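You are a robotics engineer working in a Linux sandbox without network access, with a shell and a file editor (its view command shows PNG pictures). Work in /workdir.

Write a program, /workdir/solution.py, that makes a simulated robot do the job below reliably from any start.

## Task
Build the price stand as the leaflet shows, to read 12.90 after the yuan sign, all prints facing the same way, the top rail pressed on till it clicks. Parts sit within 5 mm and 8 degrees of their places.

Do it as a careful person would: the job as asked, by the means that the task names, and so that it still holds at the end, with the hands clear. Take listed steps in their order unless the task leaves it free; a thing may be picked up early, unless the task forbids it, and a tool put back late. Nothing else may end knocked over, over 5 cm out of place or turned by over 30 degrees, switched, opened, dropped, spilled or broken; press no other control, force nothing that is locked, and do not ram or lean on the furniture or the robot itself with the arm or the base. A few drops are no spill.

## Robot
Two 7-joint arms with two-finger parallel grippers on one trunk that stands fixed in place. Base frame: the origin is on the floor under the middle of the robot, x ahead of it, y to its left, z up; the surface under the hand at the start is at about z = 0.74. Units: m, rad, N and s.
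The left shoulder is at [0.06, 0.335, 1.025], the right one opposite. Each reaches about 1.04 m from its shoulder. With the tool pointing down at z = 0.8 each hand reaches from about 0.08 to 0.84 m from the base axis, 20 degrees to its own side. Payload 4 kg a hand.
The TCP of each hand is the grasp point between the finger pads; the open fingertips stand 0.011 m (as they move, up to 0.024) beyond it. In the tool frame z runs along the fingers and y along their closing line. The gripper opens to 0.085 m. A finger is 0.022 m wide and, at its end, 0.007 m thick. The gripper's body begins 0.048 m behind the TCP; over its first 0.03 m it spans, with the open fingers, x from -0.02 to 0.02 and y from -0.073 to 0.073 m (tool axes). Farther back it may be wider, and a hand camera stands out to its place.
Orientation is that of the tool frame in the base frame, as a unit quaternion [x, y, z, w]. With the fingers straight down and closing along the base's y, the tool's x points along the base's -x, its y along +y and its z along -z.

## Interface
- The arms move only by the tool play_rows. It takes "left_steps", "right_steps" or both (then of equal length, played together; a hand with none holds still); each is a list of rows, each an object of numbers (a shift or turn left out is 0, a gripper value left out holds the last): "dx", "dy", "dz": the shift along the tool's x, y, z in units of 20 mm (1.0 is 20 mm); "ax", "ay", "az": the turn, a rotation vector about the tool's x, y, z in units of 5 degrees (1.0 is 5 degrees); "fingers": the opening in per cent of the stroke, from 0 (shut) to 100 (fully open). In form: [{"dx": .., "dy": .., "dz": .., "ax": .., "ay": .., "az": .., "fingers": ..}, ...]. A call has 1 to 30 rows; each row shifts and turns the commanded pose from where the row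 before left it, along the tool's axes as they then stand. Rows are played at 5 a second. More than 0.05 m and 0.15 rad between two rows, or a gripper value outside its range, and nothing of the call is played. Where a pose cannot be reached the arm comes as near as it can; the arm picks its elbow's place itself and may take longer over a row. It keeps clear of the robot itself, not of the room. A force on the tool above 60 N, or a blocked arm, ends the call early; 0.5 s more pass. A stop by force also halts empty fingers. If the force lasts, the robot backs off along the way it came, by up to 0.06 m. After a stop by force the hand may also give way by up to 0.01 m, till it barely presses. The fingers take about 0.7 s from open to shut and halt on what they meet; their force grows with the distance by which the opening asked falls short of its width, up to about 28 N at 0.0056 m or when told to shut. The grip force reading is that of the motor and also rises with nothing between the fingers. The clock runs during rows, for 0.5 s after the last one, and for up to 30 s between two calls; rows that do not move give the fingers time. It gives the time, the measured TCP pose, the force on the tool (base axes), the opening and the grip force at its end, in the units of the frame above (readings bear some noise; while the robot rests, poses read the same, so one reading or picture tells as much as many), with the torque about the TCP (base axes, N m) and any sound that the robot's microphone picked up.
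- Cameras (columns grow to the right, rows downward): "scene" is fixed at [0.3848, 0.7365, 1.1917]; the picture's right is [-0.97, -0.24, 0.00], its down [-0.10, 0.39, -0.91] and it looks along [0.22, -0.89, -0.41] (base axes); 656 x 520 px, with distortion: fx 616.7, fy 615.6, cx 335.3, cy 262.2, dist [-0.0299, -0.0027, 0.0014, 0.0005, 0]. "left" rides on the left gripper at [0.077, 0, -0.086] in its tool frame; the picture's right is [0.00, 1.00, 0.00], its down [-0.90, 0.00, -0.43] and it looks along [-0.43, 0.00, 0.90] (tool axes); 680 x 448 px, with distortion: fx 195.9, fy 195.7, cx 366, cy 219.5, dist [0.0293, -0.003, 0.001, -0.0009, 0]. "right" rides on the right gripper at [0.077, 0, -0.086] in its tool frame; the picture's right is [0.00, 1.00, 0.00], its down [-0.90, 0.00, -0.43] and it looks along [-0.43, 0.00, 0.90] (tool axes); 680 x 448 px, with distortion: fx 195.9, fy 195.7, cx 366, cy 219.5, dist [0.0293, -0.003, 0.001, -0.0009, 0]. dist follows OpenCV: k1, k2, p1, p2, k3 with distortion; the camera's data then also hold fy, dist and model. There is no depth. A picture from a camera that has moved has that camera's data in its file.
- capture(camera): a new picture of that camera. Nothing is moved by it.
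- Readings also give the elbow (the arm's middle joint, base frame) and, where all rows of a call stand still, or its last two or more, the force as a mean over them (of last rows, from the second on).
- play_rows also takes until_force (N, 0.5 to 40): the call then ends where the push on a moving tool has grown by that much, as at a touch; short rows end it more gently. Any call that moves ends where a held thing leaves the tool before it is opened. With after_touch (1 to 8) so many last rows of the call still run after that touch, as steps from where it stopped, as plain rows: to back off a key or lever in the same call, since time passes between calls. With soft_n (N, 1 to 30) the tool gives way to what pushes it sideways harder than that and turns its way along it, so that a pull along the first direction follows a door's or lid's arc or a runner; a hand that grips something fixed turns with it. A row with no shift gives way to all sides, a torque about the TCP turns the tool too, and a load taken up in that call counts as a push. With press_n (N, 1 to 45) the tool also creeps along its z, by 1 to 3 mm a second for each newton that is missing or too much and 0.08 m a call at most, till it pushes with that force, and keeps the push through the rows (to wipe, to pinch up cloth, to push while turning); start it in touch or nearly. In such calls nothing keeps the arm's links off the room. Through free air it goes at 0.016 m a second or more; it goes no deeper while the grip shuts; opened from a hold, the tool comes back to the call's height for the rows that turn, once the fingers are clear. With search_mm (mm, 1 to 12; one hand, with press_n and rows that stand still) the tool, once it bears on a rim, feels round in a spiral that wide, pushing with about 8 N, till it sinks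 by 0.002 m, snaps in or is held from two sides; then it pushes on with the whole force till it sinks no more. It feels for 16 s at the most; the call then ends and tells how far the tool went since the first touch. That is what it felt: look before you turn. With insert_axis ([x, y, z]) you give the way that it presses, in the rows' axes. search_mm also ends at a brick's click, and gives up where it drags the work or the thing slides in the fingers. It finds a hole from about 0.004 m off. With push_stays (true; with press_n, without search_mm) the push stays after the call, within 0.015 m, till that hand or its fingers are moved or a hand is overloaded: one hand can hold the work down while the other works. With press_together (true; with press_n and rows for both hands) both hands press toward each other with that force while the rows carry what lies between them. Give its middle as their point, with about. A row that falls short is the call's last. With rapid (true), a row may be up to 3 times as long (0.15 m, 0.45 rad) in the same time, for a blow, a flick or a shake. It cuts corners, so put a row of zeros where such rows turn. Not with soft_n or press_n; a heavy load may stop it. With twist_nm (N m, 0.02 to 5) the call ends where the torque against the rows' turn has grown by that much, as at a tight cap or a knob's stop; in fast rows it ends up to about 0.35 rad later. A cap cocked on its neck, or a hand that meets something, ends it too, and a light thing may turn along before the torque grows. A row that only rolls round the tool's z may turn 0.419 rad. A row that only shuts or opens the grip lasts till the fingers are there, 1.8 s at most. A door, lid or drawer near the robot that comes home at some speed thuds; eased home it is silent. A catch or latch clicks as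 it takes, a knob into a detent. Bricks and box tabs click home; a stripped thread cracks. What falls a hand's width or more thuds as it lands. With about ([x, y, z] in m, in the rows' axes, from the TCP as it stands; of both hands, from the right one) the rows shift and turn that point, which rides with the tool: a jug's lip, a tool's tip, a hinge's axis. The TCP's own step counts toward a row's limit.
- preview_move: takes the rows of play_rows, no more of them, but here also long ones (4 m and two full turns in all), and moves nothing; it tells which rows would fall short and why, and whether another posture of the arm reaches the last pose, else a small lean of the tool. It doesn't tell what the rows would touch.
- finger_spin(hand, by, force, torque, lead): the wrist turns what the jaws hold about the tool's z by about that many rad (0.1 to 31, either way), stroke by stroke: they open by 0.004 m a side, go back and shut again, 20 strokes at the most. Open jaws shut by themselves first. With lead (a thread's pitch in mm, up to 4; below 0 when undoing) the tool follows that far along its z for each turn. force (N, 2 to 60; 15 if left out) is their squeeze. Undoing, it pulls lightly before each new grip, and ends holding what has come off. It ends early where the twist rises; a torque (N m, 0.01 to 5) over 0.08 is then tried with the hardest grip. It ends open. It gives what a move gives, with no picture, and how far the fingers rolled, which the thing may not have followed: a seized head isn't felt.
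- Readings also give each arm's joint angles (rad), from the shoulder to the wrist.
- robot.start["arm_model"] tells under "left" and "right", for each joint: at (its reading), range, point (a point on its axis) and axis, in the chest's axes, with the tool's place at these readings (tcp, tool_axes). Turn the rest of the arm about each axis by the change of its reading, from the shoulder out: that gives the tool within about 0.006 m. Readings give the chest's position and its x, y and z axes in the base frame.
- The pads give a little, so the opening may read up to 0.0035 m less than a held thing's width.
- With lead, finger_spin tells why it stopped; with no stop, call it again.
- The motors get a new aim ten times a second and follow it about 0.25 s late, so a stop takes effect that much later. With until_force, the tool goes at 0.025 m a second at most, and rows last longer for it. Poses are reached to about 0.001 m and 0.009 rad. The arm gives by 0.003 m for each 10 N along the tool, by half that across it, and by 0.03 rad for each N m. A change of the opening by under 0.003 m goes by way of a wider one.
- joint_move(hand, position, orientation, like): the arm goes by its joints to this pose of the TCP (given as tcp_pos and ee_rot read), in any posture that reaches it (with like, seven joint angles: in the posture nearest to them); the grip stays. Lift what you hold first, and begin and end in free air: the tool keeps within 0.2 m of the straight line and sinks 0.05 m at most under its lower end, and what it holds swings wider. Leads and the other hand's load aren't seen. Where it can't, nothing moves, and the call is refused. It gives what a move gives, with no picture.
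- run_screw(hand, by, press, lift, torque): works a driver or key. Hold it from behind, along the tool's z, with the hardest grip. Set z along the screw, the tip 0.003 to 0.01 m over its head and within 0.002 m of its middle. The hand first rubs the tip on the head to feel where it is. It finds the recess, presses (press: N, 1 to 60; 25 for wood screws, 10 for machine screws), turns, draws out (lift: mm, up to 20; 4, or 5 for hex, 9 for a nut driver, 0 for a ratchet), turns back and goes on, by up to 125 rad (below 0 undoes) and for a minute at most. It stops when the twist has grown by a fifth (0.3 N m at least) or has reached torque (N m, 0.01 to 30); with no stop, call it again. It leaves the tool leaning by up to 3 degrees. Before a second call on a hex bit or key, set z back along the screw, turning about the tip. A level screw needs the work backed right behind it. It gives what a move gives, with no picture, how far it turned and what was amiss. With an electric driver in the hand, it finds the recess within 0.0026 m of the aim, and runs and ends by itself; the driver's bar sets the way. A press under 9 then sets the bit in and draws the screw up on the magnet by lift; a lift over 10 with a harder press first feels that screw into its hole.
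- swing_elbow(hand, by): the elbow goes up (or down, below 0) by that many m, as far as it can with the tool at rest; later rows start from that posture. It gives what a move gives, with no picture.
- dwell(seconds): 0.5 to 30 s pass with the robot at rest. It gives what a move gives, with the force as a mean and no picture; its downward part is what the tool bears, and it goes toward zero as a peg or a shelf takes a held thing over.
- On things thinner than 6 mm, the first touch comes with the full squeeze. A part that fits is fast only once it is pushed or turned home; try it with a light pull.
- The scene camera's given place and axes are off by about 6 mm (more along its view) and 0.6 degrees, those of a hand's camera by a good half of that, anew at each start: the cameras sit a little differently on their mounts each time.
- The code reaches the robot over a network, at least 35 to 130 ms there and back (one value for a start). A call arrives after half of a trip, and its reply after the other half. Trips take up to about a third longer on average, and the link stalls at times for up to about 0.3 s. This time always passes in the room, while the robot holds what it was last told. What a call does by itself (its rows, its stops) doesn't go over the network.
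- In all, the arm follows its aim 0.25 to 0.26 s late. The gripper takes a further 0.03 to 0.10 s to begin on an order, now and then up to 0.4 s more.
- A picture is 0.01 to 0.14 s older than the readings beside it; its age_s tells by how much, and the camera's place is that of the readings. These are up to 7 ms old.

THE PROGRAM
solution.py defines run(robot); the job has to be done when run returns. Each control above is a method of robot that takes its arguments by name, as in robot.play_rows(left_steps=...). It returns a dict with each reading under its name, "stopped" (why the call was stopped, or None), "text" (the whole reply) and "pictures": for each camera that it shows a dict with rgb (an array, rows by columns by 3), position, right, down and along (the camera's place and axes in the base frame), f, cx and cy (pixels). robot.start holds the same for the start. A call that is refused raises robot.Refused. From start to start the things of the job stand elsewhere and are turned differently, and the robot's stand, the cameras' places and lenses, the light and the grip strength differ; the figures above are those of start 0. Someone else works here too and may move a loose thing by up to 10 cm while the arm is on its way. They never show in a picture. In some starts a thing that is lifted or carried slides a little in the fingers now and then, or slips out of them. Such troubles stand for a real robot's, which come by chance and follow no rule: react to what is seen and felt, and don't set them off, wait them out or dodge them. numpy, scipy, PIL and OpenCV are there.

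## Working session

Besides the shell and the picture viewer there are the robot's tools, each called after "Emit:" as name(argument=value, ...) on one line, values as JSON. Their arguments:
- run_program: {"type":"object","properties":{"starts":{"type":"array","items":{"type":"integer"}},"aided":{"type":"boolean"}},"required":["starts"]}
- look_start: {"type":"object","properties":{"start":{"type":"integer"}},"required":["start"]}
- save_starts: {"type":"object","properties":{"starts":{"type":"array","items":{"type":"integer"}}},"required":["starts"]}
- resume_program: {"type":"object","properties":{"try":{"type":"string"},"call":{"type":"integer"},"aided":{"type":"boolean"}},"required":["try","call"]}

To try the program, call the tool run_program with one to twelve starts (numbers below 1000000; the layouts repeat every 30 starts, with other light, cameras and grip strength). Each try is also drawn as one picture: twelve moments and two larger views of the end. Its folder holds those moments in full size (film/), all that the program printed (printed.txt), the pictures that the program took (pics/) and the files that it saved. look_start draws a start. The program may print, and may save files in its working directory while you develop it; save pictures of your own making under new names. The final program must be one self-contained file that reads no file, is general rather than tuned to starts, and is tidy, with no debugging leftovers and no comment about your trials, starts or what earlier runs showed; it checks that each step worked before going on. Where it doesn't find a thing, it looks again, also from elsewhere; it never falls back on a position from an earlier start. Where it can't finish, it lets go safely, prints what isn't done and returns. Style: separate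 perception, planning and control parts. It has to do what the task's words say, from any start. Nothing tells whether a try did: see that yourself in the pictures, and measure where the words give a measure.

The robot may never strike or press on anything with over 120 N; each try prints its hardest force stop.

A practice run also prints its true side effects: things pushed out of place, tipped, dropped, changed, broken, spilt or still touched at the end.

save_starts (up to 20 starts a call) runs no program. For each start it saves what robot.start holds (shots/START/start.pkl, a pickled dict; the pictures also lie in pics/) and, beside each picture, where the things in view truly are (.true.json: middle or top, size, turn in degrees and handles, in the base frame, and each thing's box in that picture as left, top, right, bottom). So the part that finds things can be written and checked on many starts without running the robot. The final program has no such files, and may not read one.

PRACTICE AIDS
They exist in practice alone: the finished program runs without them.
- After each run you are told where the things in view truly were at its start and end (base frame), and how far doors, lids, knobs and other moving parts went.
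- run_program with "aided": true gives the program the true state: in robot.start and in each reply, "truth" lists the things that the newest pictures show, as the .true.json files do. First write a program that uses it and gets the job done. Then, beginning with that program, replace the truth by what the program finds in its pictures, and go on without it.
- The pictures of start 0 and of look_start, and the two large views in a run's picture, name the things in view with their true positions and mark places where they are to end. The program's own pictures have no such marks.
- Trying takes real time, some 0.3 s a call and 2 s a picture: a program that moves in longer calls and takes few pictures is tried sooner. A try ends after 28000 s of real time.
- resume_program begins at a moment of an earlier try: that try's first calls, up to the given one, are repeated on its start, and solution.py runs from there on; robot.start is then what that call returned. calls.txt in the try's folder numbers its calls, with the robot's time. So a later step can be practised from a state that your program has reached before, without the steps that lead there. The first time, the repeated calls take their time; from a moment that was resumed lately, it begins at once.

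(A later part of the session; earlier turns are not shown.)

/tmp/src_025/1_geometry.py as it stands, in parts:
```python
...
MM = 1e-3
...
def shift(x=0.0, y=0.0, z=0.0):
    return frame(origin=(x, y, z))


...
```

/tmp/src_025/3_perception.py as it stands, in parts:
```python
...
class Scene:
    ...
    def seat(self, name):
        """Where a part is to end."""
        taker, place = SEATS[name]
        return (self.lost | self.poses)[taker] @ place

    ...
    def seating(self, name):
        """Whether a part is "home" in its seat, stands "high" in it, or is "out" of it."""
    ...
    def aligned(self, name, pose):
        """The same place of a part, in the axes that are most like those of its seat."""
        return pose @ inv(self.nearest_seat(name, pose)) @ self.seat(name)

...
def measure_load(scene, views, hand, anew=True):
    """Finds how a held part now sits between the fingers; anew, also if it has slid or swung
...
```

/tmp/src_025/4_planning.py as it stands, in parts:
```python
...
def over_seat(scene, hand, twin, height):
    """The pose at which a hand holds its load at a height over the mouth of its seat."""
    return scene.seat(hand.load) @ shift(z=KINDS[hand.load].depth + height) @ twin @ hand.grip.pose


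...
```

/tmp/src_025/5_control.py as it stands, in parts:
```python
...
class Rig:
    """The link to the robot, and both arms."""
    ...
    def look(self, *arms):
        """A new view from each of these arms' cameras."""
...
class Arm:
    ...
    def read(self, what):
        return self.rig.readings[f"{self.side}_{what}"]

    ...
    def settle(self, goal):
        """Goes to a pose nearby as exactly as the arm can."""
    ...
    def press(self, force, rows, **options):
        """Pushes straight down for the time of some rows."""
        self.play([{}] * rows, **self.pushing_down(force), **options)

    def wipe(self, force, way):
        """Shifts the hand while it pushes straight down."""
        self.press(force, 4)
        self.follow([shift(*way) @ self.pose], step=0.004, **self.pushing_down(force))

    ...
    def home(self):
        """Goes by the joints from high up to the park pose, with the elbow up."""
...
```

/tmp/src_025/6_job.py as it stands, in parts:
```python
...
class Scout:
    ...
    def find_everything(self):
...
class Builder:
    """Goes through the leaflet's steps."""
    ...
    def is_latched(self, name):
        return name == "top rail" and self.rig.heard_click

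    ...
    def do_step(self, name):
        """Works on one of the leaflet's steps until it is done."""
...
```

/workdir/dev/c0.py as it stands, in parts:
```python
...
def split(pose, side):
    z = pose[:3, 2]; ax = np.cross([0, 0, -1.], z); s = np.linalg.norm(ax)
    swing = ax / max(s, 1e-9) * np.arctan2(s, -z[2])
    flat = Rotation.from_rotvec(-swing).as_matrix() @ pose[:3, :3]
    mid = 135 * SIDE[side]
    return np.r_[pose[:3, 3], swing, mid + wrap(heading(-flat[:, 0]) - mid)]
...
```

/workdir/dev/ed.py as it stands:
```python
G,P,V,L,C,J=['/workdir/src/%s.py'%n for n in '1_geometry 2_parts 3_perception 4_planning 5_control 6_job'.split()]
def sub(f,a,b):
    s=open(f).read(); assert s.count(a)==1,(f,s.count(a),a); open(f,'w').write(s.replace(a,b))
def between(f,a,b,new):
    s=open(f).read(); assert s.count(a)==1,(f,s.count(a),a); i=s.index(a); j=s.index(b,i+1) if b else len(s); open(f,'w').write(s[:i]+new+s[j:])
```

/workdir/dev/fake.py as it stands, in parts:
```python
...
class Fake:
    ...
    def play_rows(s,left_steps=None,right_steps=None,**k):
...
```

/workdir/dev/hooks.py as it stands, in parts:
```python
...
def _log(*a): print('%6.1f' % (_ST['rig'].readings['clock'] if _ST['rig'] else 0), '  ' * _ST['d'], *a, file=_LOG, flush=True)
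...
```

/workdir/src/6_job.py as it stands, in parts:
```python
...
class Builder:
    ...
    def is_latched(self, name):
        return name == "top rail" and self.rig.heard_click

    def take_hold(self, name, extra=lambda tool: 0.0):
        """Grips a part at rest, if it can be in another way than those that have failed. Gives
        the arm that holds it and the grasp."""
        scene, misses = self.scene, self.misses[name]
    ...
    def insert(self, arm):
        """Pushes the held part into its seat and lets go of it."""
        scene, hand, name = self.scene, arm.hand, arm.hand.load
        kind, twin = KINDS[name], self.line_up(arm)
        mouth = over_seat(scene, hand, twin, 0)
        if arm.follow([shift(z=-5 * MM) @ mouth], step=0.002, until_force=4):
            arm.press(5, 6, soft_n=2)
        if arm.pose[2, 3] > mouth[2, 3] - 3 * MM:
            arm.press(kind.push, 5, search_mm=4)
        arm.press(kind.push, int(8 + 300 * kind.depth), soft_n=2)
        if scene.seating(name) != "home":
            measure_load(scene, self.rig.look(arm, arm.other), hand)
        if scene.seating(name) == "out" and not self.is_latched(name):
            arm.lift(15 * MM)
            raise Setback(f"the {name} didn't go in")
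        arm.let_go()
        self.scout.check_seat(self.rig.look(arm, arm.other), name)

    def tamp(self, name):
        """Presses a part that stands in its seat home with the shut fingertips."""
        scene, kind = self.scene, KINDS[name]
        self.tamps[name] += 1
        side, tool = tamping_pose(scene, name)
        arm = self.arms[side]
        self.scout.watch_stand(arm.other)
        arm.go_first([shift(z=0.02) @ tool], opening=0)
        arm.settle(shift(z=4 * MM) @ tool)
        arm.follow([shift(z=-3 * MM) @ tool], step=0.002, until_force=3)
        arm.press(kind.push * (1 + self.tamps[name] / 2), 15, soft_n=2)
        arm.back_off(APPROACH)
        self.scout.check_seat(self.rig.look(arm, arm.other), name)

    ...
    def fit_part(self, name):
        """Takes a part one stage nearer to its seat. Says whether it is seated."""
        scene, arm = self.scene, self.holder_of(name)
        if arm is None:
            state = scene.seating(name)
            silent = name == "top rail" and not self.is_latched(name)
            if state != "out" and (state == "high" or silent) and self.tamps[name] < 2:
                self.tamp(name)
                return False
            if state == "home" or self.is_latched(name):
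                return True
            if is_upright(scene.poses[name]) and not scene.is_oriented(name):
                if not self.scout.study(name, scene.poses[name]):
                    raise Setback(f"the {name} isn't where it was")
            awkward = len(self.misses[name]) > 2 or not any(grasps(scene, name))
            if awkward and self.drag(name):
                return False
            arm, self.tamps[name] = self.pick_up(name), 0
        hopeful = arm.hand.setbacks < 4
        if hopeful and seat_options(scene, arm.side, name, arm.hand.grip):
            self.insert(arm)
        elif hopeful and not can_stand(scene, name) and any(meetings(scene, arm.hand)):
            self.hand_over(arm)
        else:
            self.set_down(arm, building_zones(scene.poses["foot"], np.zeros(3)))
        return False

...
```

View /workdir/v/a.png

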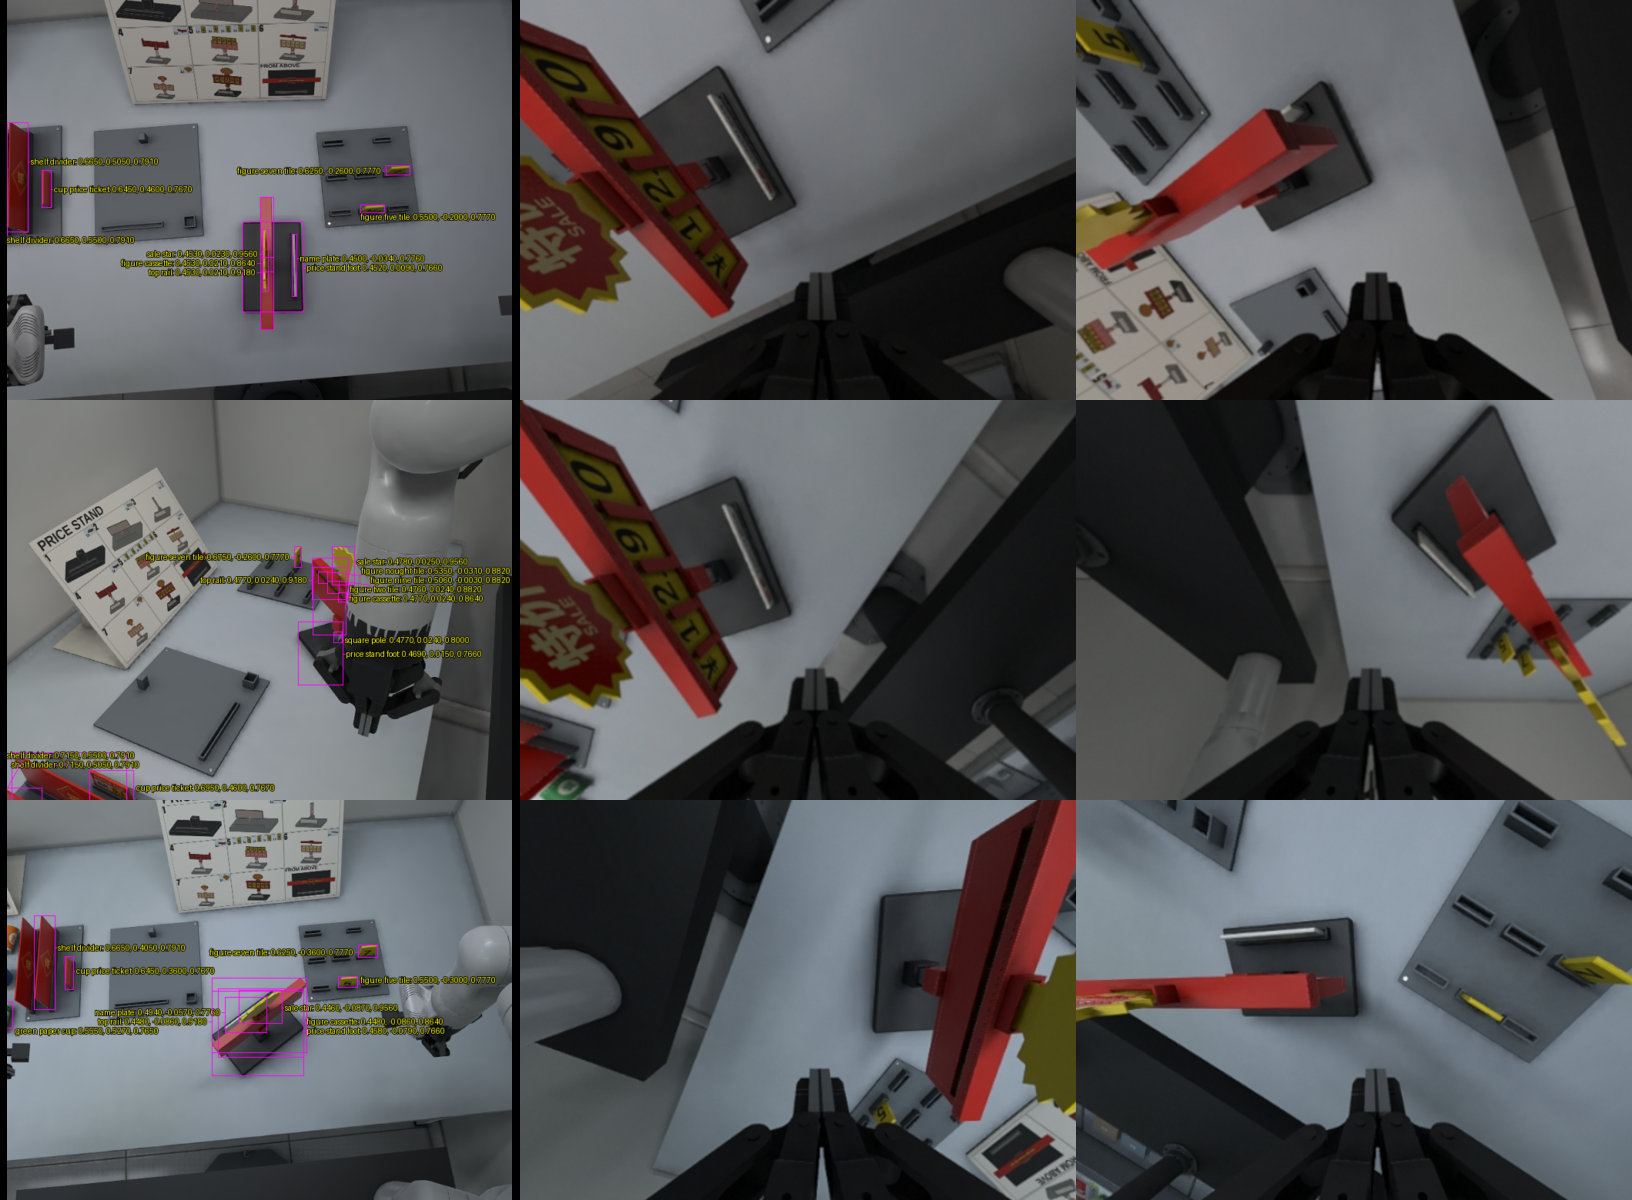

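```bash
cd /workdir && cat src/5_control.py; grep -nE " (46[7-9]|47[0-9]|49[7-9]|50[0-3])\.[0-9]" runs/025_start436/calls.txt | cut -c1-200 | head -30
```

```text
# ======================================================================================
# Control
# ======================================================================================

ELBOW_UP = [0.0, 0.5, -0.3, 1.5, 0.15, 1.15, 1.5]
ROW_KEYS = ("dx", "dy", "dz", "ax", "ay", "az")
ROW_UNITS = np.repeat([0.02, np.radians(5)], 3)


class Setback(Exception):
    """A step didn't go as planned; the scene says how things stand now."""

    def __init__(self, reason, stuck=None):
        super().__init__(reason)
        self.stuck = stuck  # the arm that needs a fresh posture


class Rig:
    """The link to the robot, and both arms."""

    def __init__(self, robot, scene):
        self.robot, self.scene, self.readings = robot, scene, robot.start
        self.heard_click = False
        self.arms = {side: Arm(self, side) for side in SIDE}

    def call(self, control, **arguments):
        try:
            self.readings = getattr(self.robot, control)(**arguments)
        except self.robot.Refused as refusal:
            raise Setback(f"{control} was refused: {refusal}") from refusal
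        heard = [line for line in self.readings["text"].splitlines() if line.startswith("heard")]
        self.heard_click |= any("snap" in line or "click" in line for line in heard)
        for arm in self.arms.values():
            arm.update()
        for arm in self.arms.values():
            arm.check_load()
        return self.readings["stopped"]

    def look(self, *arms):
        """A new view from each of these arms' cameras."""
        views = []
        for arm in arms:
            picture = self.robot.capture(camera=arm.side)["pictures"][arm.side]
            axes = [picture[axis] for axis in ("right", "down", "along")]
            tool = frame(nearest_rotation(axes), picture["position"]) @ inv(MOUNT)
            arm.offsets.append(tool[:3, 3] - arm.reading[:3, 3])
            arm.update()
            tools = {arm.side: tool, arm.other.side: arm.other.offset @ arm.other.reading}
            hands = {s: (hand_body(self.scene.hands[s].opening), tools[s]) for s in SIDE}
            views.append(View(arm.side, picture, hands, self.scene))
        return views


class Arm:
    """Moves one hand, and keeps the scene's record of it up to date."""

    def __init__(self, rig, side):
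        self.rig, self.scene, self.side = rig, rig.scene, side
        self.offsets = []  # of the camera's given place from the pose that is read
        start = rig.robot.start
        chest = frame(nearest_rotation(start["chest axes"]), start["chest position"])
        self.hand = self.scene.hands[side] = Hand(side, Chain(start["arm_model"][side], chest))
        self.update()

    def read(self, what):
        return self.rig.readings[f"{self.side}_{what}"]

    @property
    def other(self):
        return self.rig.arms[other_side(self.side)]

    @property
    def reading(self):
        return frame(Rotation.from_quat(self.read("ee_rot")).as_matrix(), self.read("tcp_pos"))

    @property
    def offset(self):
        return shift(*np.median(self.offsets, axis=0)) if self.offsets else EYE

    @property
    def pose(self):
        return self.scene.errors[self.side, "arm"] @ self.offset @ self.reading

    def update(self):
        hand = self.hand
        hand.pose, hand.opening = self.pose, self.read("gripper_width")
        hand.angles = np.array(self.read("joint angles"))
        if hand.load:
            self.scene.poses[hand.load] = hand.pose @ inv(hand.grip.pose)

    def check_load(self):
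        name = self.hand.load
        if name and self.hand.opening < max(1.5 * MM, self.hand.grip.width - 7 * MM):
            self.hand.load = None
            self.scene.forget(name)
            raise Setback(f"the {name} left the fingers")

    # ---- Short moves ----

    def play(self, rows, **options):
        """Plays rows. Says whether they were stopped, which only a guard may do."""
        stopped = self.rig.call("play_rows", **{f"{self.side}_steps": rows}, **options)
        if stopped and not options:
            raise Setback(f"the {self.side} arm was stopped: {stopped}", self)
        return bool(stopped)

    def follow(self, poses, step=0.04, opening=None, **options):
        """Goes through poses in straight lines. Says whether a guard stopped it."""
        aims = [self.pose]
        for goal in poses:
            start, whole = aims[-1], untwist(inv(aims[-1]) @ goal)
            count = int(max(norm(whole[:3]) / step, norm(whole[3:]) / 0.145)) + 1
            aims += [start @ twist(whole * (k + 1) / count) for k in range(count)]
        steps = [untwist(inv(a) @ b) / ROW_UNITS for a, b in zip(aims, aims[1:])]
        rows = [dict(zip(ROW_KEYS, values.tolist())) for values in steps]
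        if opening is not None:
            rows[0]["fingers"] = min(100.0, 100 * opening / STROKE)
        size = 30 if options else 14
        for first in range(0, len(rows), size):
            if self.play(rows[first : first + size], **options):
                return True
            distance, angle = gap(self.pose, aims[min(first + size, len(rows))])
            if not options and (distance > 0.016 or angle > 6):
                raise Setback(f"the {self.side} arm fell short", self)
        return False

    def settle(self, goal):
        """Goes to a pose nearby as exactly as the arm can."""
        self.follow([goal], step=0.01)
        for _ in range(4):
            error = self.pose[:3, 3] - goal[:3, 3]
            if norm(error[:2]) < 0.6 * MM and abs(error[2]) < MM and gap(self.pose, goal)[1] < 0.4:
                break
            self.follow([shift(z=2 * MM) @ goal, goal])

    def lift(self, height, step=0.008):
        self.follow([shift(z=height) @ self.pose], step)

    def back_off(self, distance, step=0.015):
        self.follow([self.pose @ shift(z=-distance)], step)

    def pushing_down(self, force):
        return {"press_n": force, "insert_axis": (-self.pose[2, :3]).tolist()}

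    def press(self, force, rows, **options):
        """Pushes straight down for the time of some rows."""
        self.play([{}] * rows, **self.pushing_down(force), **options)

    def wipe(self, force, way):
        """Shifts the hand while it pushes straight down."""
        self.press(force, 4)
        self.follow([shift(*way) @ self.pose], step=0.004, **self.pushing_down(force))

    # ---- Long moves ----

    def go(self, goal, opening=None):
        """Goes to a pose over whatever is in the way. Says whether there was a way."""
        widest = max(self.hand.opening, opening or 0)
        poses = route(self.scene, replace(self.hand, opening=widest), goal)
        if poses is None:
            return False
        if poses[0, 2, 3] > self.pose[2, 3] + 3 * MM:
            self.follow(poses[:1], step=0.025)
        self.follow([*poses[2:-1:2], poses[-1]], opening=opening)
        sag = SHOULDER[2] + elbow_and_wrist(self.side, self.pose)[0][2] - self.read("elbow")[2]
        if sag > 0.02:
            self.rig.call("swing_elbow", hand=self.side, by=sag - 5 * MM)
        if poses[-1, 2, 3] > goal[2, 3] + MM:
            self.follow([goal], step=0.025)
        return True

    def go_past(self, goal, opening=None):
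        """As go, but if need be after the other hand has made room."""
        if self.go(goal, opening):
            return True
        for make_room in () if self.other.hand.load else (self.other.park, self.other.raise_up):
            if make_room() and self.go(goal, opening):
                return True
        return False

    def go_first(self, choices, goal_of=lambda choice: choice, opening=None):
        """Goes to the first of some choices to which there is a way. Gives that choice."""
        for choice in itertools.islice(choices, 8):
            if self.go_past(goal_of(choice), opening):
                return choice
        raise Setback(f"the {self.side} hand finds no way", self)

    def is_at(self, pose):
        return gap(self.pose, pose)[0] < 0.02

    def park(self):
        """Takes the hand out of the way. Says whether that changed anything."""
        away = self.is_at(park_pose(self.side)) or self.is_at(raised_pose(self.side))
        return not away and self.go(park_pose(self.side))

    def raise_up(self):
        return not self.is_at(raised_pose(self.side)) and self.go(raised_pose(self.side))

    def home(self):
        """Goes by the joints from high up to the park pose, with the elbow up."""
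        goal = park_pose(self.side)
        pose = {
            "position": goal[:3, 3].tolist(),
            "orientation": Rotation.from_matrix(goal[:3, :3]).as_quat().tolist(),
        }
        self.rig.call("joint_move", hand=self.side, like=ELBOW_UP, **pose)

    def free_itself(self):
        """Gets out of a posture from which the arm can't go on."""
        with suppress(Setback):
            self.park()
        if not self.is_at(park_pose(self.side)):
            inward = shift(min(0, 0.55 - self.pose[0, 3]) / 2, 0, 1.12 - self.pose[2, 3])
            with suppress(Setback):
                self.follow([shift(z=0.06) @ self.pose, inward @ self.pose], step=0.02)
        self.home()

    # ---- The fingers ----

    def set_fingers(self, opening):
        self.play([{"fingers": min(100.0, 100 * opening / STROKE)}])

    def close_on(self, name, grasp):
        """Comes in to a grasp from just behind it, shuts the fingers and checks the width."""
        grip, tool = grasp.grip, grasp.tool(self.scene.poses[name])
        self.settle(tool @ shift(z=-30 * MM))
        if grip.shallow:
            touched = self.follow([tool @ shift(z=-3 * MM)], until_force=4)
            touched = touched or self.follow([tool @ shift(z=4 * MM)], step=MM, until_force=2.5)
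        else:
            touched = self.follow([tool], step=0.005, until_force=5)
        if carry(inv(tool), self.pose[:3, 3])[2] < -4 * MM:
            self.back_off(30 * MM)
            raise Setback(f"the fingers met something on the way to the {name}")
        if touched:
            self.back_off(finger_reach(grip.width) - finger_reach(grasp.opening) + 0.5 * MM)
        self.set_fingers(0)
        if not max(1.5 * MM, grip.width - 3.5 * MM) < self.hand.opening < grip.width + 2.5 * MM:
            self.set_fingers(grasp.opening)
            self.back_off(30 * MM)
            raise Setback(f"the fingers didn't close on the {name} as they should")
        slide = carry(inv(tool), self.pose[:3, 3]) * [1, 0, 1]
        self.hand.load, self.scene.rests[name] = name, self.scene.poses[name]
        self.hand.grip, self.hand.setbacks = replace(grip, pose=grip.pose @ shift(*slide)), 0
        self.update()

    def let_go(self, spare=12 * MM):
        """Opens the fingers a little and draws them back."""
        self.hand.load = None
        self.set_fingers(self.hand.grip.width + spare)
        self.back_off(APPROACH)


317:317 467.3 s play_rows
318:318 467.3 s capture
319:319 467.4 s capture
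320:320 468.5 s play_rows
321:321 470.3 s play_rows
322:322 472.9 s play_rows
323:323 472.9 s capture
324:324 473.0 s capture
325:325 476.9 s play_rows
326:326 478.0 s play_rows
327:327 478.1 s capture
328:328 478.2 s capture
329:329 479.8 s play_rows
345:345 497.3 s play_rows
346:346 500.9 s play_rows
347:347 502.1 s play_rows
348:348 503.6 s dwell
```

```bash
cd /workdir && cat > solution.py <<'E'
def run(robot):
    def say(r): print(r['left_tcp_pos'], r['left_wrist_force'], r['stopped'], [l[:200] for l in r['text'].split('\n') if l and not l.startswith(('left_','right_','chest','hardest','stops so'))])
    say(robot.start)
    say(robot.play_rows(left_steps=[{}]*5, press_n=15, search_mm=4))
    say(robot.play_rows(left_steps=[{}]*10, press_n=15, soft_n=2))
E
```

```text
(no output)
```

Emit:
resume_program(try="025_start436", call=322, aided=false)

```text
start 436: the program ran to its end; ended at 490 s after 2 calls; force stops 1, the hardest at 62 N; side effects: sign two is still touched; picture: runs/026_start436/film.png
truly, at the start (base frame, m): price stand foot middle [0.588, 0.022, 0.766], turned -4.0 degrees; square pole middle [0.555, 0.17, 0.788], turned -90.0 degrees; figure cassette middle [0.74, 0.26, 0.796], turned -90.0 degrees; yuan sign tile middle [0.55, -0.26, 0.777], turned -90.0 degrees; figure one tile middle [0.7, -0.14, 0.777], turned -90.0 degrees; figure two tile middle [0.625, -0.2, 0.777], turned -90.0 degrees; figure nine tile middle [0.55, -0.14, 0.777], turned -90.0 degrees; figure nought tile middle [0.625, -0.14, 0.777], turned -90.0 degrees; sale star middle [0.701, -0.245, 0.784], turned -90.0 degrees; name plate middle [0.555, 0.29, 0.764], turned -90.0 degrees; top rail middle [0.645, 0.26, 0.758], turned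 -90.0 degrees; figure five tile middle [0.55, -0.2, 0.777], turned -90.0 degrees; figure seven tile middle [0.625, -0.26, 0.777], turned -90.0 degrees; cup price ticket middle [0.645, 0.46, 0.767], turned -180.0 degrees; shelf divider middle [0.665, 0.505, 0.791], turned 0.0 degrees
truly, at the end (base frame, m): price stand foot middle [0.453, 0.008, 0.766], turned -3.0 degrees; square pole middle [0.454, 0.089, 0.76], turned 170.0 degrees; figure cassette middle [0.74, 0.26, 0.796], turned -90.0 degrees; yuan sign tile middle [0.331, 0.003, 0.742], turned 11.0 degrees; figure one tile middle [0.412, 0.001, 0.766], turned -3.0 degrees; figure two tile middle [0.449, -0.013, 0.796], turned -2.0 degrees; figure nine tile middle [0.635, 0.008, 0.758], turned -3.0 degrees; figure nought tile middle [0.531, 0.017, 0.789], turned -4.0 degrees; sale star middle [0.701, -0.245, 0.784], turned -90.0 degrees; name plate middle [0.45, -0.034, 0.776], turned -3.0 degrees; top rail middle [0.697, 0.27, 0.758], turned -88.0 degrees; figure five tile middle [0.55, -0.2, 0.777], turned -90.0 degrees; figure seven tile middle [0.625, -0.26, 0.777], turned -90.0 degrees; price stand leaflet middle [0.91, 0.069, 0.873], turned -93.0 degrees
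[0.4624, 0.0094, 0.8767] [0.4, 0.4, -0.6] None ['clock: 467.4', "left joints allow a turn about the tool's z of: [4.538, -3.142]"]
[0.4601, 0.0102, 0.8211] [-0.6, -0.8, 9.1] None ['clock: 487.8', "left joints allow a turn about the tool's z of: [4.538, -3.142]", 'the left tool went since the first touch: [-0.0019, 0.0001, 0.0]']
[0.4602, 0.0102, 0.821] [-1.0, -1.7, 14.4] None ['clock: 490.4', "left joints allow a turn about the tool's z of: [4.538, -3.142]"]
```

```bash
cd /workdir && grep -c "tamp " runs/02[0-5]_start*/log.txt | grep -v ":0"; grep -h "tamp " runs/02[0-5]_start*/log.txt | awk '{$1="";print}' | sort | uniq -c; for f in runs/02[345]_start*/log.txt; do echo -n "${f:14:3} "; grep "load top rail" $f | tail -1 | sed 's/.*off seat//' | tr '\n' ' '; grep "check_seat top rail" $f | tail -1 | sed 's/.*off seat//' | cut -c1-50; done; sed -n '/^def over_seat/,/^def [a-z_]*(.*/p;/^def tamping_pose/,/^def [a-z_]*(.*/p' src/4_planning.py; cat dev/drop.py | head -30; cat dev/build.sh
```

```text
runs/020_start303/log.txt:4
runs/025_start436/log.txt:6
     10  tamp top rail
393  (0.4 0.1 12.3|0.1 -0.3 0.0)  (-0.2 0.4 0.4|-0.1 0.2 -0.2) home ERR [ 1.1 -2.8 
398  (-0.5 -0.0 12.5|0.3 0.1 0.2)  (-0.4 1.1 0.4|-1.5 0.3 -0.5) home ERR [-0.1  1.6 
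402  (0.2 -0.1 12.8|-0.2 -0.2 0.2)  (0.2 -0.4 -0.0|-1.0 0.3 -0.3) home ERR [ 0.2 -1.4
406  (-0.0 -0.2 13.5|-0.4 0.3 -0.4)  (-0.7 -0.3 -0.2|-2.4 -0.1 -0.3) home ERR [0.4 0.7
411  (0.2 0.1 13.3|-0.7 0.0 -0.2)  (0.8 -0.5 0.5|-1.2 0.2 0.0) home ERR [-0.8 -2.1  
417  (-0.7 -0.3 11.8|0.6 -0.1 0.2)  (0.5 -0.2 -0.5|0.6 0.3 0.2) home ERR [-0.8  0.5  
420  (-0.2 0.1 12.6|0.9 0.2 0.0)  (0.3 0.9 -0.2|3.1 0.2 0.3) home 
421 422  (0.6 -0.3 13.2|-0.6 0.1 0.1)  (0.0 -0.3 -0.0|-0.8 -0.0 0.2) home 
423  (-0.1 -0.2 13.4|-0.1 0.0 0.1)  (-0.3 0.1 -0.1|0.9 0.2 0.1) home 
424  (-0.3 0.2 11.8|-0.4 -0.1 0.2)  (-0.1 -0.5 0.1|-1.8 0.2 -0.1) home 
425  (-0.6 0.6 12.5|0.1 0.1 0.3)  (-0.3 0.4 0.0|-2.2 -0.3 -0.2) home 
426  (0.8 -0.1 13.0|-0.0 -0.6 0.2)  (0.3 -0.3 0.4|4.3 0.2 -0.3) home 
427  (-0.3 0.1 12.7|-0.3 0.2 0.2)  (-0.2 -0.3 -0.3|2.6 -0.0 -0.3) home 
428  (0.1 -0.5 12.6|0.3 0.1 -0.1)  (-0.5 0.6 1.1|-0.4 0.4 0.3) home 
429  (-0.0 -0.5 11.9|-0.4 0.3 -0.0)  (-0.2 -0.8 0.3|-1.5 0.2 -0.0) home 
430  (0.0 0.2 12.9|0.3 -0.0 -0.1)  (0.3 0.8 -0.1|-3.4 0.3 0.5) home 
431  (-0.4 -0.0 12.4|0.5 0.4 0.2)  (0.2 -0.2 0.7|3.2 0.2 0.0) home 
432  (-0.1 -0.6 11.8|-0.1 -0.3 -0.0)  (0.3 -0.3 0.2|-1.3 0.4 -0.1) home 
433  (0.5 0.1 11.2|0.7 0.0 -0.0)  (0.9 -0.1 0.0|-0.3 0.2 -0.1) home 
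434  (0.3 0.6 13.3|-0.0 -0.3 -0.2)  (-0.9 -1.7 -0.1|-2.3 -0.2 0.6) home 
435  (-0.2 0.3 12.0|0.5 0.2 -0.1)  (-1.0 0.7 0.2|2.0 0.1 -0.3) home 
436  (-0.5 0.6 12.5|0.6 0.2 0.1)  (1.3 -2.4 -0.9|2.4 0.1 0.1) home 
437  (0.1 0.2 11.6|-0.1 0.1 -0.1)  (-1.1 -0.1 -0.0|-0.4 -0.1 0.1) home 
438  (0.4 -0.1 12.8|-0.1 -0.3 0.1)  (-0.0 -1.2 -0.4|-2.3 -0.1 0.1) home 
439  (-0.4 -0.2 12.4|-0.6 0.1 -0.0)  (-1.2 -1.4 -0.6|-1.9 -0.2 -0.1) home 
def over_seat(scene, hand, twin, height):
    """The pose at which a hand holds its load at a height over the mouth of its seat."""
    return scene.seat(hand.load) @ shift(z=KINDS[hand.load].depth + height) @ twin @ hand.grip.pose


def tamping_pose(scene, name):
def tamping_pose(scene, name):
    """The hand, and its pose, whose shut fingertips best touch a part's top."""
    top = scene.middle(name) + Z * ((KINDS[name].body.high[2] / 2) + finger_reach(0))
    yaw = heading(scene.seat(name)[:3, 0])
    tools = [(side, pointing_down(top, yaw + angle)) for side in SIDE for angle in (0, 180)]
    return min(tools, key=lambda pair: strain(*pair))


@lru_cache(None)
def takeovers(name, grip):

# ---------------- development only: lets go of parts in transit, to exercise the recovery ----------------
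_DROPS = {n: 1 for n in SEATS}; _D = {'rng': None, 'on': False}
_lu = Builder.line_up
def _lu2(self, arm):
    if _D['rng'] is None: _D['rng'] = np.random.default_rng(int(abs(self.rig.robot.start['left_wrist_force'][0]) * 10 + self.rig.robot.start['pictures']['left']['rgb'][::7, ::7].sum()))
    if 'picked' not in _D:
        _D['picked'] = [list(SEATS)[k] for k in _D['rng'].choice(10, 4, replace=False, p=np.array([3, 2, 2, 1.5, 1.5, 1.5, 1.5, 1.5, 2, 3]) / 19.5)]
        for n in SEATS: _DROPS[n] = int(n in _D['picked'])
    self.scout.watch_stand(arm.other); _D['on'] = arm if _DROPS[arm.hand.load] else False
    try: return _lu(self, arm)
    finally: _D['on'] = False
Builder.line_up = _lu2
_fo = Arm.follow
def _fo2(self, poses, *a, **k):
    if _D['on'] is self and len(poses) > 2:
        _D['on'] = False; n = self.hand.load; _DROPS[n] -= 1; cut = _D['rng'].integers(1, len(poses)); _log('DROP', n, cut, len(poses), _p(poses[cut]))
        _fo(self, poses[:cut], *a, **k)
        st = untwist(inv(self.pose) @ poses[cut]) / ROW_UNITS / 3; row = dict(zip(ROW_KEYS, st.tolist()))
        w = self.hand.grip.width; self.hand.load = None; self.scene.forget(n); _D['miss'] = n if _D['rng'].random() < _FORCE_DRAG else None
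        self.play([{**row, 'fingers': min(100, 100 * (w + .012) / STROKE)}, row, row]); self.set_fingers(0)
        raise Setback(f'the {n} left the fingers')
    return _fo(self, poses, *a, **k)
Arm.follow = _fo2

_FORCE_DRAG = 0.1
_fp = Builder.fit_part
def _fp2(self, name):
    if _D.get('miss') == name: _D['miss'] = None; self.misses[name] += [EYE] * 3
    return _fp(self, name)
#!/bin/sh
# dev/build.sh [final] [extra files]
cd /workdir
if [ "$1" = final ]; then cat src/[1-6]_*.py > solution.py; else cat src/[1-6]_*.py dev/hooks.py "$@" > solution.py; fi
python3 -m py_compile solution.py && rm -rf __pycache__
```

```bash
cd /workdir && cat > /tmp/e.py <<'E'
exec(open('/workdir/dev/ed.py').read())
sub(J,'''        arm.press(kind.push, int(8 + 300 * kind.depth), soft_n=2)
        if scene.seating(name) != "home":
            measure_load(scene, self.rig.look(arm, arm.other), hand)
''','''        arm.press(kind.push, rows, soft_n=2)
        if scene.seating(name) != "home" or self.is_unlatched(name):
            measure_load(scene, self.rig.look(arm, arm.other), hand)
        if self.is_unlatched(name):
            arm.wipe(5, 4 * MM * toward_high_end(scene, name))
            arm.press(kind.push, rows, soft_n=2)
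''')
sub(J,'''        mouth = over_seat(scene, hand, twin, 0)
''','''        mouth, rows = over_seat(scene, hand, twin, 0), int(8 + 300 * kind.depth)
''')
sub(J,'''        return name == "top rail" and self.rig.heard_click
''','''        return name == "top rail" and self.rig.heard_click

    def is_unlatched(self, name):
        return name == "top rail" and not self.rig.heard_click
''')
sub(J,'''            silent = name == "top rail" and not self.is_latched(name)
            if state != "out" and (state == "high" or silent) and self.tamps[name] < 2:
''','''            proud = state == "high" or (state == "home" and self.is_unlatched(name))
            if proud and self.tamps[name] < 2:
''')
sub(J,"kind.push * (1 + self.tamps[name] / 2)","kind.push * (1 + self.tamps[name] / 4)")
sub(L,'''def tamping_pose(scene, name):''','''def toward_high_end(scene, name):
    """The way along its seat in which a part that has caught at one end comes free."""
    along = scene.seat(name)[:3, 0]
    return along * np.sign(scene.aligned(name, scene.poses[name])[2, 0] - along[2])


def tamping_pose(scene, name):''')
E
python3 /tmp/e.py; cat > dev/bias.py <<'E'

# ---------------- development only: a short build, with the rail lined up off its seat ----------------
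_lu3 = Builder.line_up
def _lu4(self, arm):
    twin = _lu3(self, arm); name = arm.hand.load
    if name == 'top rail' and not _ST.get('biased'):
        _ST['biased'] = 1; k = int(self.rig.robot.start['pictures']['left']['rgb'][::7, ::7].sum()) % 4
        b = (2.5, -2.5, 3.3, -3.3)[k] * MM; _log('BIAS', b)
        d = shift(*self.scene.seat(name)[:3, 0] * b); self.scene.poses['cassette'] = d @ self.scene.poses['cassette']
        arm.settle(over_seat(self.scene, arm.hand, twin, 5 * MM))
    return twin
Builder.line_up = _lu4
_c0 = Rig.call
def _c1(self, control, **k):
    try: return _c0(self, control, **k)
    finally:
        if 'press_n' in k and _ST.get('biased'):
            s = 'left' if 'left_steps' in k else 'right'; _log('torque', (self.scene.seat('top rail')[:3, :3].T @ self.readings[s + '_wrist_torque']).round(2))
Rig.call = _c1
def _short(self):
    for arm in self.arms.values(): arm.home()
    self.scout.find_everything()
    for name in ('foot', 'pole', 'cassette'): self.do_step(name)
    self.rig.heard_click = False; self.do_step('top rail')
Builder.build = _short
E
sh dev/build.sh dev/bias.py; grep -n "def is_in_turn" -A6 src/4_planning.py
```

```text
272:def is_in_turn(scene, name):
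273-    """Whether a part's seat is ready for it."""
274-    return name in SEATS and SEATS[name][0] in scene.seated
275-
276-
277-def can_stand(scene, name):
278-    """Whether a part, turned as it is, would stand on the table with its top up."""
```

Emit:
run_program(starts=[436,420,423,425,434,438], aided=false)

```text
start 436: the program ran to its end; ended at 334 s after 194 calls; force stops 0; side effects: none; picture: runs/027_start436/film.png
truly, at the start (base frame, m): price stand foot middle [0.588, 0.022, 0.766], turned -4.0 degrees; square pole middle [0.555, 0.17, 0.788], turned -90.0 degrees; figure cassette middle [0.74, 0.26, 0.796], turned -90.0 degrees; yuan sign tile middle [0.55, -0.26, 0.777], turned -90.0 degrees; figure one tile middle [0.7, -0.14, 0.777], turned -90.0 degrees; figure two tile middle [0.625, -0.2, 0.777], turned -90.0 degrees; figure nine tile middle [0.55, -0.14, 0.777], turned -90.0 degrees; figure nought tile middle [0.625, -0.14, 0.777], turned -90.0 degrees; sale star middle [0.701, -0.245, 0.784], turned -90.0 degrees; name plate middle [0.555, 0.29, 0.764], turned -90.0 degrees; top rail middle [0.645, 0.26, 0.758], turned -90.0 degrees; figure five tile middle [0.55, -0.2, 0.777], turned -90.0 degrees; figure seven tile middle [0.625, -0.26, 0.777], turned -90.0 degrees; cup price ticket middle [0.645, 0.46, 0.767], turned -180.0 degrees; shelf divider middle [0.665, 0.505, 0.791], turned 0.0 degrees
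truly, at the end (base frame, m): price stand foot middle [0.452, 0.009, 0.766], turned -4.0 degrees; square pole middle [0.453, 0.021, 0.8], turned 176.0 degrees; figure cassette middle [0.453, 0.021, 0.864], turned -4.0 degrees; yuan sign tile middle [0.55, -0.26, 0.777], turned -90.0 degrees; figure one tile middle [0.7, -0.14, 0.777], turned -90.0 degrees; figure two tile middle [0.625, -0.2, 0.777], turned -90.0 degrees; figure nine tile middle [0.55, -0.14, 0.777], turned -90.0 degrees; figure nought tile middle [0.625, -0.14, 0.777], turned -90.0 degrees; sale star middle [0.701, -0.245, 0.784], turned -90.0 degrees; name plate middle [0.555, 0.29, 0.764], turned -90.0 degrees; top rail middle [0.453, 0.021, 0.918], turned -4.0 degrees; figure five tile middle [0.55, -0.2, 0.777], turned -90.0 degrees; figure seven tile middle [0.625, -0.26, 0.777], turned -90.0 degrees; cup price ticket middle [0.645, 0.46, 0.767], turned -180.0 degrees; shelf divider middle [0.665, 0.505, 0.791], turned 0.0 degrees; shelf divider middle [0.665, 0.55, 0.791], turned 0.0 degrees
The price stand is built.

start 420: the program ran to its end; ended at 313 s after 182 calls; force stops 0; side effects: none; picture: runs/027_start420/film.png
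truly, at the start (base frame, m): price stand foot middle [0.728, -0.066, 0.766], turned -85.0 degrees; square pole middle [0.555, 0.07, 0.788], turned -90.0 degrees; figure cassette middle [0.74, 0.16, 0.796], turned -90.0 degrees; yuan sign tile middle [0.55, -0.36, 0.777], turned -90.0 degrees; figure one tile middle [0.7, -0.24, 0.777], turned -90.0 degrees; figure two tile middle [0.625, -0.3, 0.777], turned -90.0 degrees; figure nine tile middle [0.55, -0.24, 0.777], turned -90.0 degrees; figure nought tile middle [0.625, -0.24, 0.777], turned -90.0 degrees; sale star middle [0.701, -0.345, 0.784], turned -90.0 degrees; name plate middle [0.555, 0.19, 0.764], turned -90.0 degrees; top rail middle [0.66, 0.201, 0.758], turned 69.0 degrees; figure five tile middle [0.55, -0.3, 0.777], turned -90.0 degrees; figure seven tile middle [0.625, -0.36, 0.777], turned -90.0 degrees; cup price ticket middle [0.645, 0.36, 0.767], turned -180.0 degrees
truly, at the end (base frame, m): price stand foot middle [0.441, -0.085, 0.766], turned -85.0 degrees; square pole middle [0.452, -0.084, 0.8], turned -175.0 degrees; figure cassette middle [0.453, -0.084, 0.864], turned -85.0 degrees; yuan sign tile middle [0.55, -0.36, 0.777], turned -90.0 degrees; figure one tile middle [0.7, -0.24, 0.777], turned -90.0 degrees; figure two tile middle [0.625, -0.3, 0.777], turned -90.0 degrees; figure nine tile middle [0.55, -0.24, 0.777], turned -90.0 degrees; figure nought tile middle [0.625, -0.24, 0.777], turned -90.0 degrees; sale star middle [0.701, -0.345, 0.784], turned -90.0 degrees; name plate middle [0.555, 0.19, 0.764], turned -90.0 degrees; top rail middle [0.453, -0.084, 0.918], turned 95.0 degrees; figure five tile middle [0.55, -0.3, 0.777], turned -90.0 degrees; figure seven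 tile middle [0.625, -0.36, 0.777], turned -90.0 degrees; green paper cup middle [0.555, 0.527, 0.765], turned -105.0 degrees; cup price ticket middle [0.645, 0.36, 0.767], turned -180.0 degrees; shelf divider middle [0.665, 0.405, 0.791], turned 0.0 degrees
The price stand is built.

start 423: the program ran to its end; ended at 305 s after 167 calls; force stops 0; side effects: none; picture: runs/027_start423/film.png
truly, at the start (base frame, m): price stand foot middle [0.68, -0.033, 0.766], turned -108.0 degrees; square pole middle [0.555, 0.12, 0.788], turned -90.0 degrees; figure cassette middle [0.74, 0.21, 0.796], turned -90.0 degrees; yuan sign tile middle [0.55, -0.31, 0.777], turned -90.0 degrees; figure one tile middle [0.7, -0.19, 0.777], turned -90.0 degrees; figure two tile middle [0.625, -0.25, 0.777], turned -90.0 degrees; figure nine tile middle [0.55, -0.19, 0.777], turned -90.0 degrees; figure nought tile middle [0.625, -0.19, 0.777], turned -90.0 degrees; sale star middle [0.701, -0.295, 0.784], turned -90.0 degrees; name plate middle [0.555, 0.24, 0.764], turned -90.0 degrees; top rail middle [0.443, -0.051, 0.752], turned 90.0 degrees; figure five tile middle [0.55, -0.25, 0.777], turned -90.0 degrees; figure seven tile middle [0.625, -0.31, 0.777], turned -90.0 degrees
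truly, at the end (base frame, m): price stand foot middle [0.443, -0.022, 0.766], turned -109.0 degrees; square pole middle [0.454, -0.026, 0.8], turned -109.0 degrees; figure cassette middle [0.454, -0.026, 0.864], turned -109.0 degrees; yuan sign tile middle [0.55, -0.31, 0.777], turned -90.0 degrees; figure one tile middle [0.7, -0.19, 0.777], turned -90.0 degrees; figure two tile middle [0.625, -0.25, 0.777], turned -90.0 degrees; figure nine tile middle [0.55, -0.19, 0.777], turned -90.0 degrees; figure nought tile middle [0.625, -0.19, 0.777], turned -90.0 degrees; sale star middle [0.701, -0.295, 0.784], turned -90.0 degrees; name plate middle [0.555, 0.24, 0.764], turned -90.0 degrees; top rail middle [0.454, -0.026, 0.918], turned -109.0 degrees; figure five tile middle [0.55, -0.25, 0.777], turned -90.0 degrees; figure seven tile middle [0.625, -0.31, 0.777], turned -90.0 degrees; cup price ticket middle [0.645, 0.41, 0.767], turned -180.0 degrees; green paper cup middle [0.555, 0.577, 0.765], turned -105.0 degrees; shelf divider middle [0.665, 0.455, 0.791], turned 0.0 degrees
The price stand is built.

start 425: the program ran to its end; ended at 226 s after 131 calls; force stops 0; side effects: none; picture: runs/027_start425/film.png
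truly, at the start (base frame, m): price stand foot middle [0.576, -0.038, 0.766], turned 97.0 degrees; square pole middle [0.555, 0.12, 0.788], turned -90.0 degrees; figure cassette middle [0.74, 0.21, 0.796], turned -90.0 degrees; yuan sign tile middle [0.55, -0.31, 0.777], turned -90.0 degrees; figure one tile middle [0.7, -0.19, 0.777], turned -90.0 degrees; figure two tile middle [0.625, -0.25, 0.777], turned -90.0 degrees; figure nine tile middle [0.55, -0.19, 0.777], turned -90.0 degrees; figure nought tile middle [0.625, -0.19, 0.777], turned -90.0 degrees; sale star middle [0.701, -0.295, 0.784], turned -90.0 degrees; name plate middle [0.555, 0.24, 0.764], turned -90.0 degrees; top rail middle [0.637, 0.209, 0.758], turned -94.0 degrees; figure five tile middle [0.55, -0.25, 0.777], turned -90.0 degrees; figure seven tile middle [0.625, -0.31, 0.777], turned -90.0 degrees; cup price ticket middle [0.645, 0.41, 0.767], turned -180.0 degrees; shelf divider middle [0.665, 0.455, 0.791], turned 0.0 degrees; shelf divider middle [0.665, 0.5, 0.791], turned 0.0 degrees
truly, at the end (base frame, m): price stand foot middle [0.465, -0.032, 0.766], turned 97.0 degrees; figure cassette middle [0.453, -0.034, 0.864], turned 98.0 degrees; yuan sign tile middle [0.55, -0.31, 0.777], turned -90.0 degrees; figure one tile middle [0.7, -0.19, 0.777], turned -90.0 degrees; figure two tile middle [0.625, -0.25, 0.777], turned -90.0 degrees; figure nine tile middle [0.55, -0.19, 0.777], turned -90.0 degrees; figure nought tile middle [0.625, -0.19, 0.777], turned -90.0 degrees; sale star middle [0.701, -0.295, 0.784], turned -90.0 degrees; name plate middle [0.555, 0.24, 0.764], turned -90.0 degrees; top rail middle [0.453, -0.034, 0.918], turned -82.0 degrees; figure five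 tile middle [0.55, -0.25, 0.777], turned -90.0 degrees; figure seven tile middle [0.625, -0.31, 0.777], turned -90.0 degrees; cup price ticket middle [0.645, 0.41, 0.767], turned -180.0 degrees; green paper cup middle [0.555, 0.577, 0.765], turned -105.0 degrees; shelf divider middle [0.665, 0.455, 0.791], turned 0.0 degrees; shelf divider middle [0.665, 0.5, 0.791], turned 0.0 degrees
The price stand is built.

start 434: the program ran to its end; ended at 228 s after 130 calls; force stops 0; side effects: none; picture: runs/027_start434/film.png
truly, at the start (base frame, m): price stand foot middle [0.549, -0.03, 0.766], turned -138.0 degrees; square pole middle [0.605, 0.12, 0.788], turned -90.0 degrees; figure cassette middle [0.79, 0.21, 0.796], turned -90.0 degrees; yuan sign tile middle [0.6, -0.31, 0.777], turned -90.0 degrees; figure one tile middle [0.75, -0.19, 0.777], turned -90.0 degrees; figure two tile middle [0.675, -0.25, 0.777], turned -90.0 degrees; figure nine tile middle [0.6, -0.19, 0.777], turned -90.0 degrees; figure nought tile middle [0.675, -0.19, 0.777], turned -90.0 degrees; sale star middle [0.751, -0.295, 0.784], turned -90.0 degrees; name plate middle [0.605, 0.24, 0.764], turned -90.0 degrees; top rail middle [0.717, -0.032, 0.752], turned -71.0 degrees; figure five tile middle [0.6, -0.25, 0.777], turned -90.0 degrees; figure seven tile middle [0.675, -0.31, 0.777], turned -90.0 degrees; cup price ticket middle [0.695, 0.41, 0.767], turned -180.0 degrees; shelf divider middle [0.715, 0.455, 0.791], turned 0.0 degrees; shelf divider middle [0.715, 0.5, 0.791], turned 0.0 degrees
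truly, at the end (base frame, m): price stand foot middle [0.475, -0.022, 0.766], turned -139.0 degrees; square pole middle [0.482, -0.031, 0.8], turned 41.0 degrees; figure cassette middle [0.483, -0.031, 0.864], turned -139.0 degrees; yuan sign tile middle [0.6, -0.31, 0.777], turned -90.0 degrees; figure one tile middle [0.75, -0.19, 0.777], turned -90.0 degrees; figure two tile middle [0.675, -0.25, 0.777], turned -90.0 degrees; figure nine tile middle [0.6, -0.19, 0.777], turned -90.0 degrees; figure nought tile middle [0.675, -0.19, 0.777], turned -90.0 degrees; sale star middle [0.751, -0.295, 0.784], turned -90.0 degrees; name plate middle [0.605, 0.24, 0.764], turned -90.0 degrees; top rail middle [0.483, -0.031, 0.918], turned -138.0 degrees; figure five tile middle [0.6, -0.25, 0.777], turned -90.0 degrees; figure seven tile middle [0.675, -0.31, 0.777], turned -90.0 degrees; cup price ticket middle [0.695, 0.41, 0.767], turned -180.0 degrees; shelf divider middle [0.715, 0.455, 0.791], turned 0.0 degrees
The price stand is built.

start 438: the program ran to its end; ended at 226 s after 136 calls; force stops 0; side effects: none; picture: runs/027_start438/film.png
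truly, at the start (base frame, m): price stand foot middle [0.523, 0.008, 0.766], turned 163.0 degrees; square pole middle [0.555, 0.17, 0.788], turned -90.0 degrees; figure cassette middle [0.74, 0.26, 0.796], turned -90.0 degrees; yuan sign tile middle [0.55, -0.26, 0.777], turned -90.0 degrees; figure one tile middle [0.7, -0.14, 0.777], turned -90.0 degrees; figure two tile middle [0.625, -0.2, 0.777], turned -90.0 degrees; figure nine tile middle [0.55, -0.14, 0.777], turned -90.0 degrees; figure nought tile middle [0.625, -0.14, 0.777], turned -90.0 degrees; sale star middle [0.701, -0.245, 0.784], turned -90.0 degrees; name plate middle [0.555, 0.29, 0.764], turned -90.0 degrees; top rail middle [0.684, 0.3, 0.758], turned -93.0 degrees; figure five tile middle [0.55, -0.2, 0.777], turned -90.0 degrees; figure seven tile middle [0.625, -0.26, 0.777], turned -90.0 degrees; price stand leaflet middle [0.892, -0.05, 0.873], turned -94.0 degrees
truly, at the end (base frame, m): price stand foot middle [0.456, 0.028, 0.766], turned 162.0 degrees; square pole middle [0.452, 0.016, 0.8], turned -108.0 degrees; figure cassette middle [0.452, 0.016, 0.864], turned 162.0 degrees; yuan sign tile middle [0.55, -0.26, 0.777], turned -90.0 degrees; figure one tile middle [0.7, -0.14, 0.777], turned -90.0 degrees; figure two tile middle [0.625, -0.2, 0.777], turned -90.0 degrees; figure nine tile middle [0.55, -0.14, 0.777], turned -90.0 degrees; figure nought tile middle [0.625, -0.14, 0.777], turned -90.0 degrees; sale star middle [0.701, -0.245, 0.784], turned -90.0 degrees; name plate middle [0.555, 0.29, 0.764], turned -90.0 degrees; top rail middle [0.452, 0.016, 0.918], turned 162.0 degrees; figure five tile middle [0.55, -0.2, 0.777], turned -90.0 degrees; figure seven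 tile middle [0.625, -0.26, 0.777], turned -90.0 degrees; cup price ticket middle [0.645, 0.46, 0.767], turned -180.0 degrees; shelf divider middle [0.665, 0.505, 0.791], turned 0.0 degrees; green paper cup middle [0.555, 0.627, 0.765], turned -105.0 degrees
The price stand is built.
```

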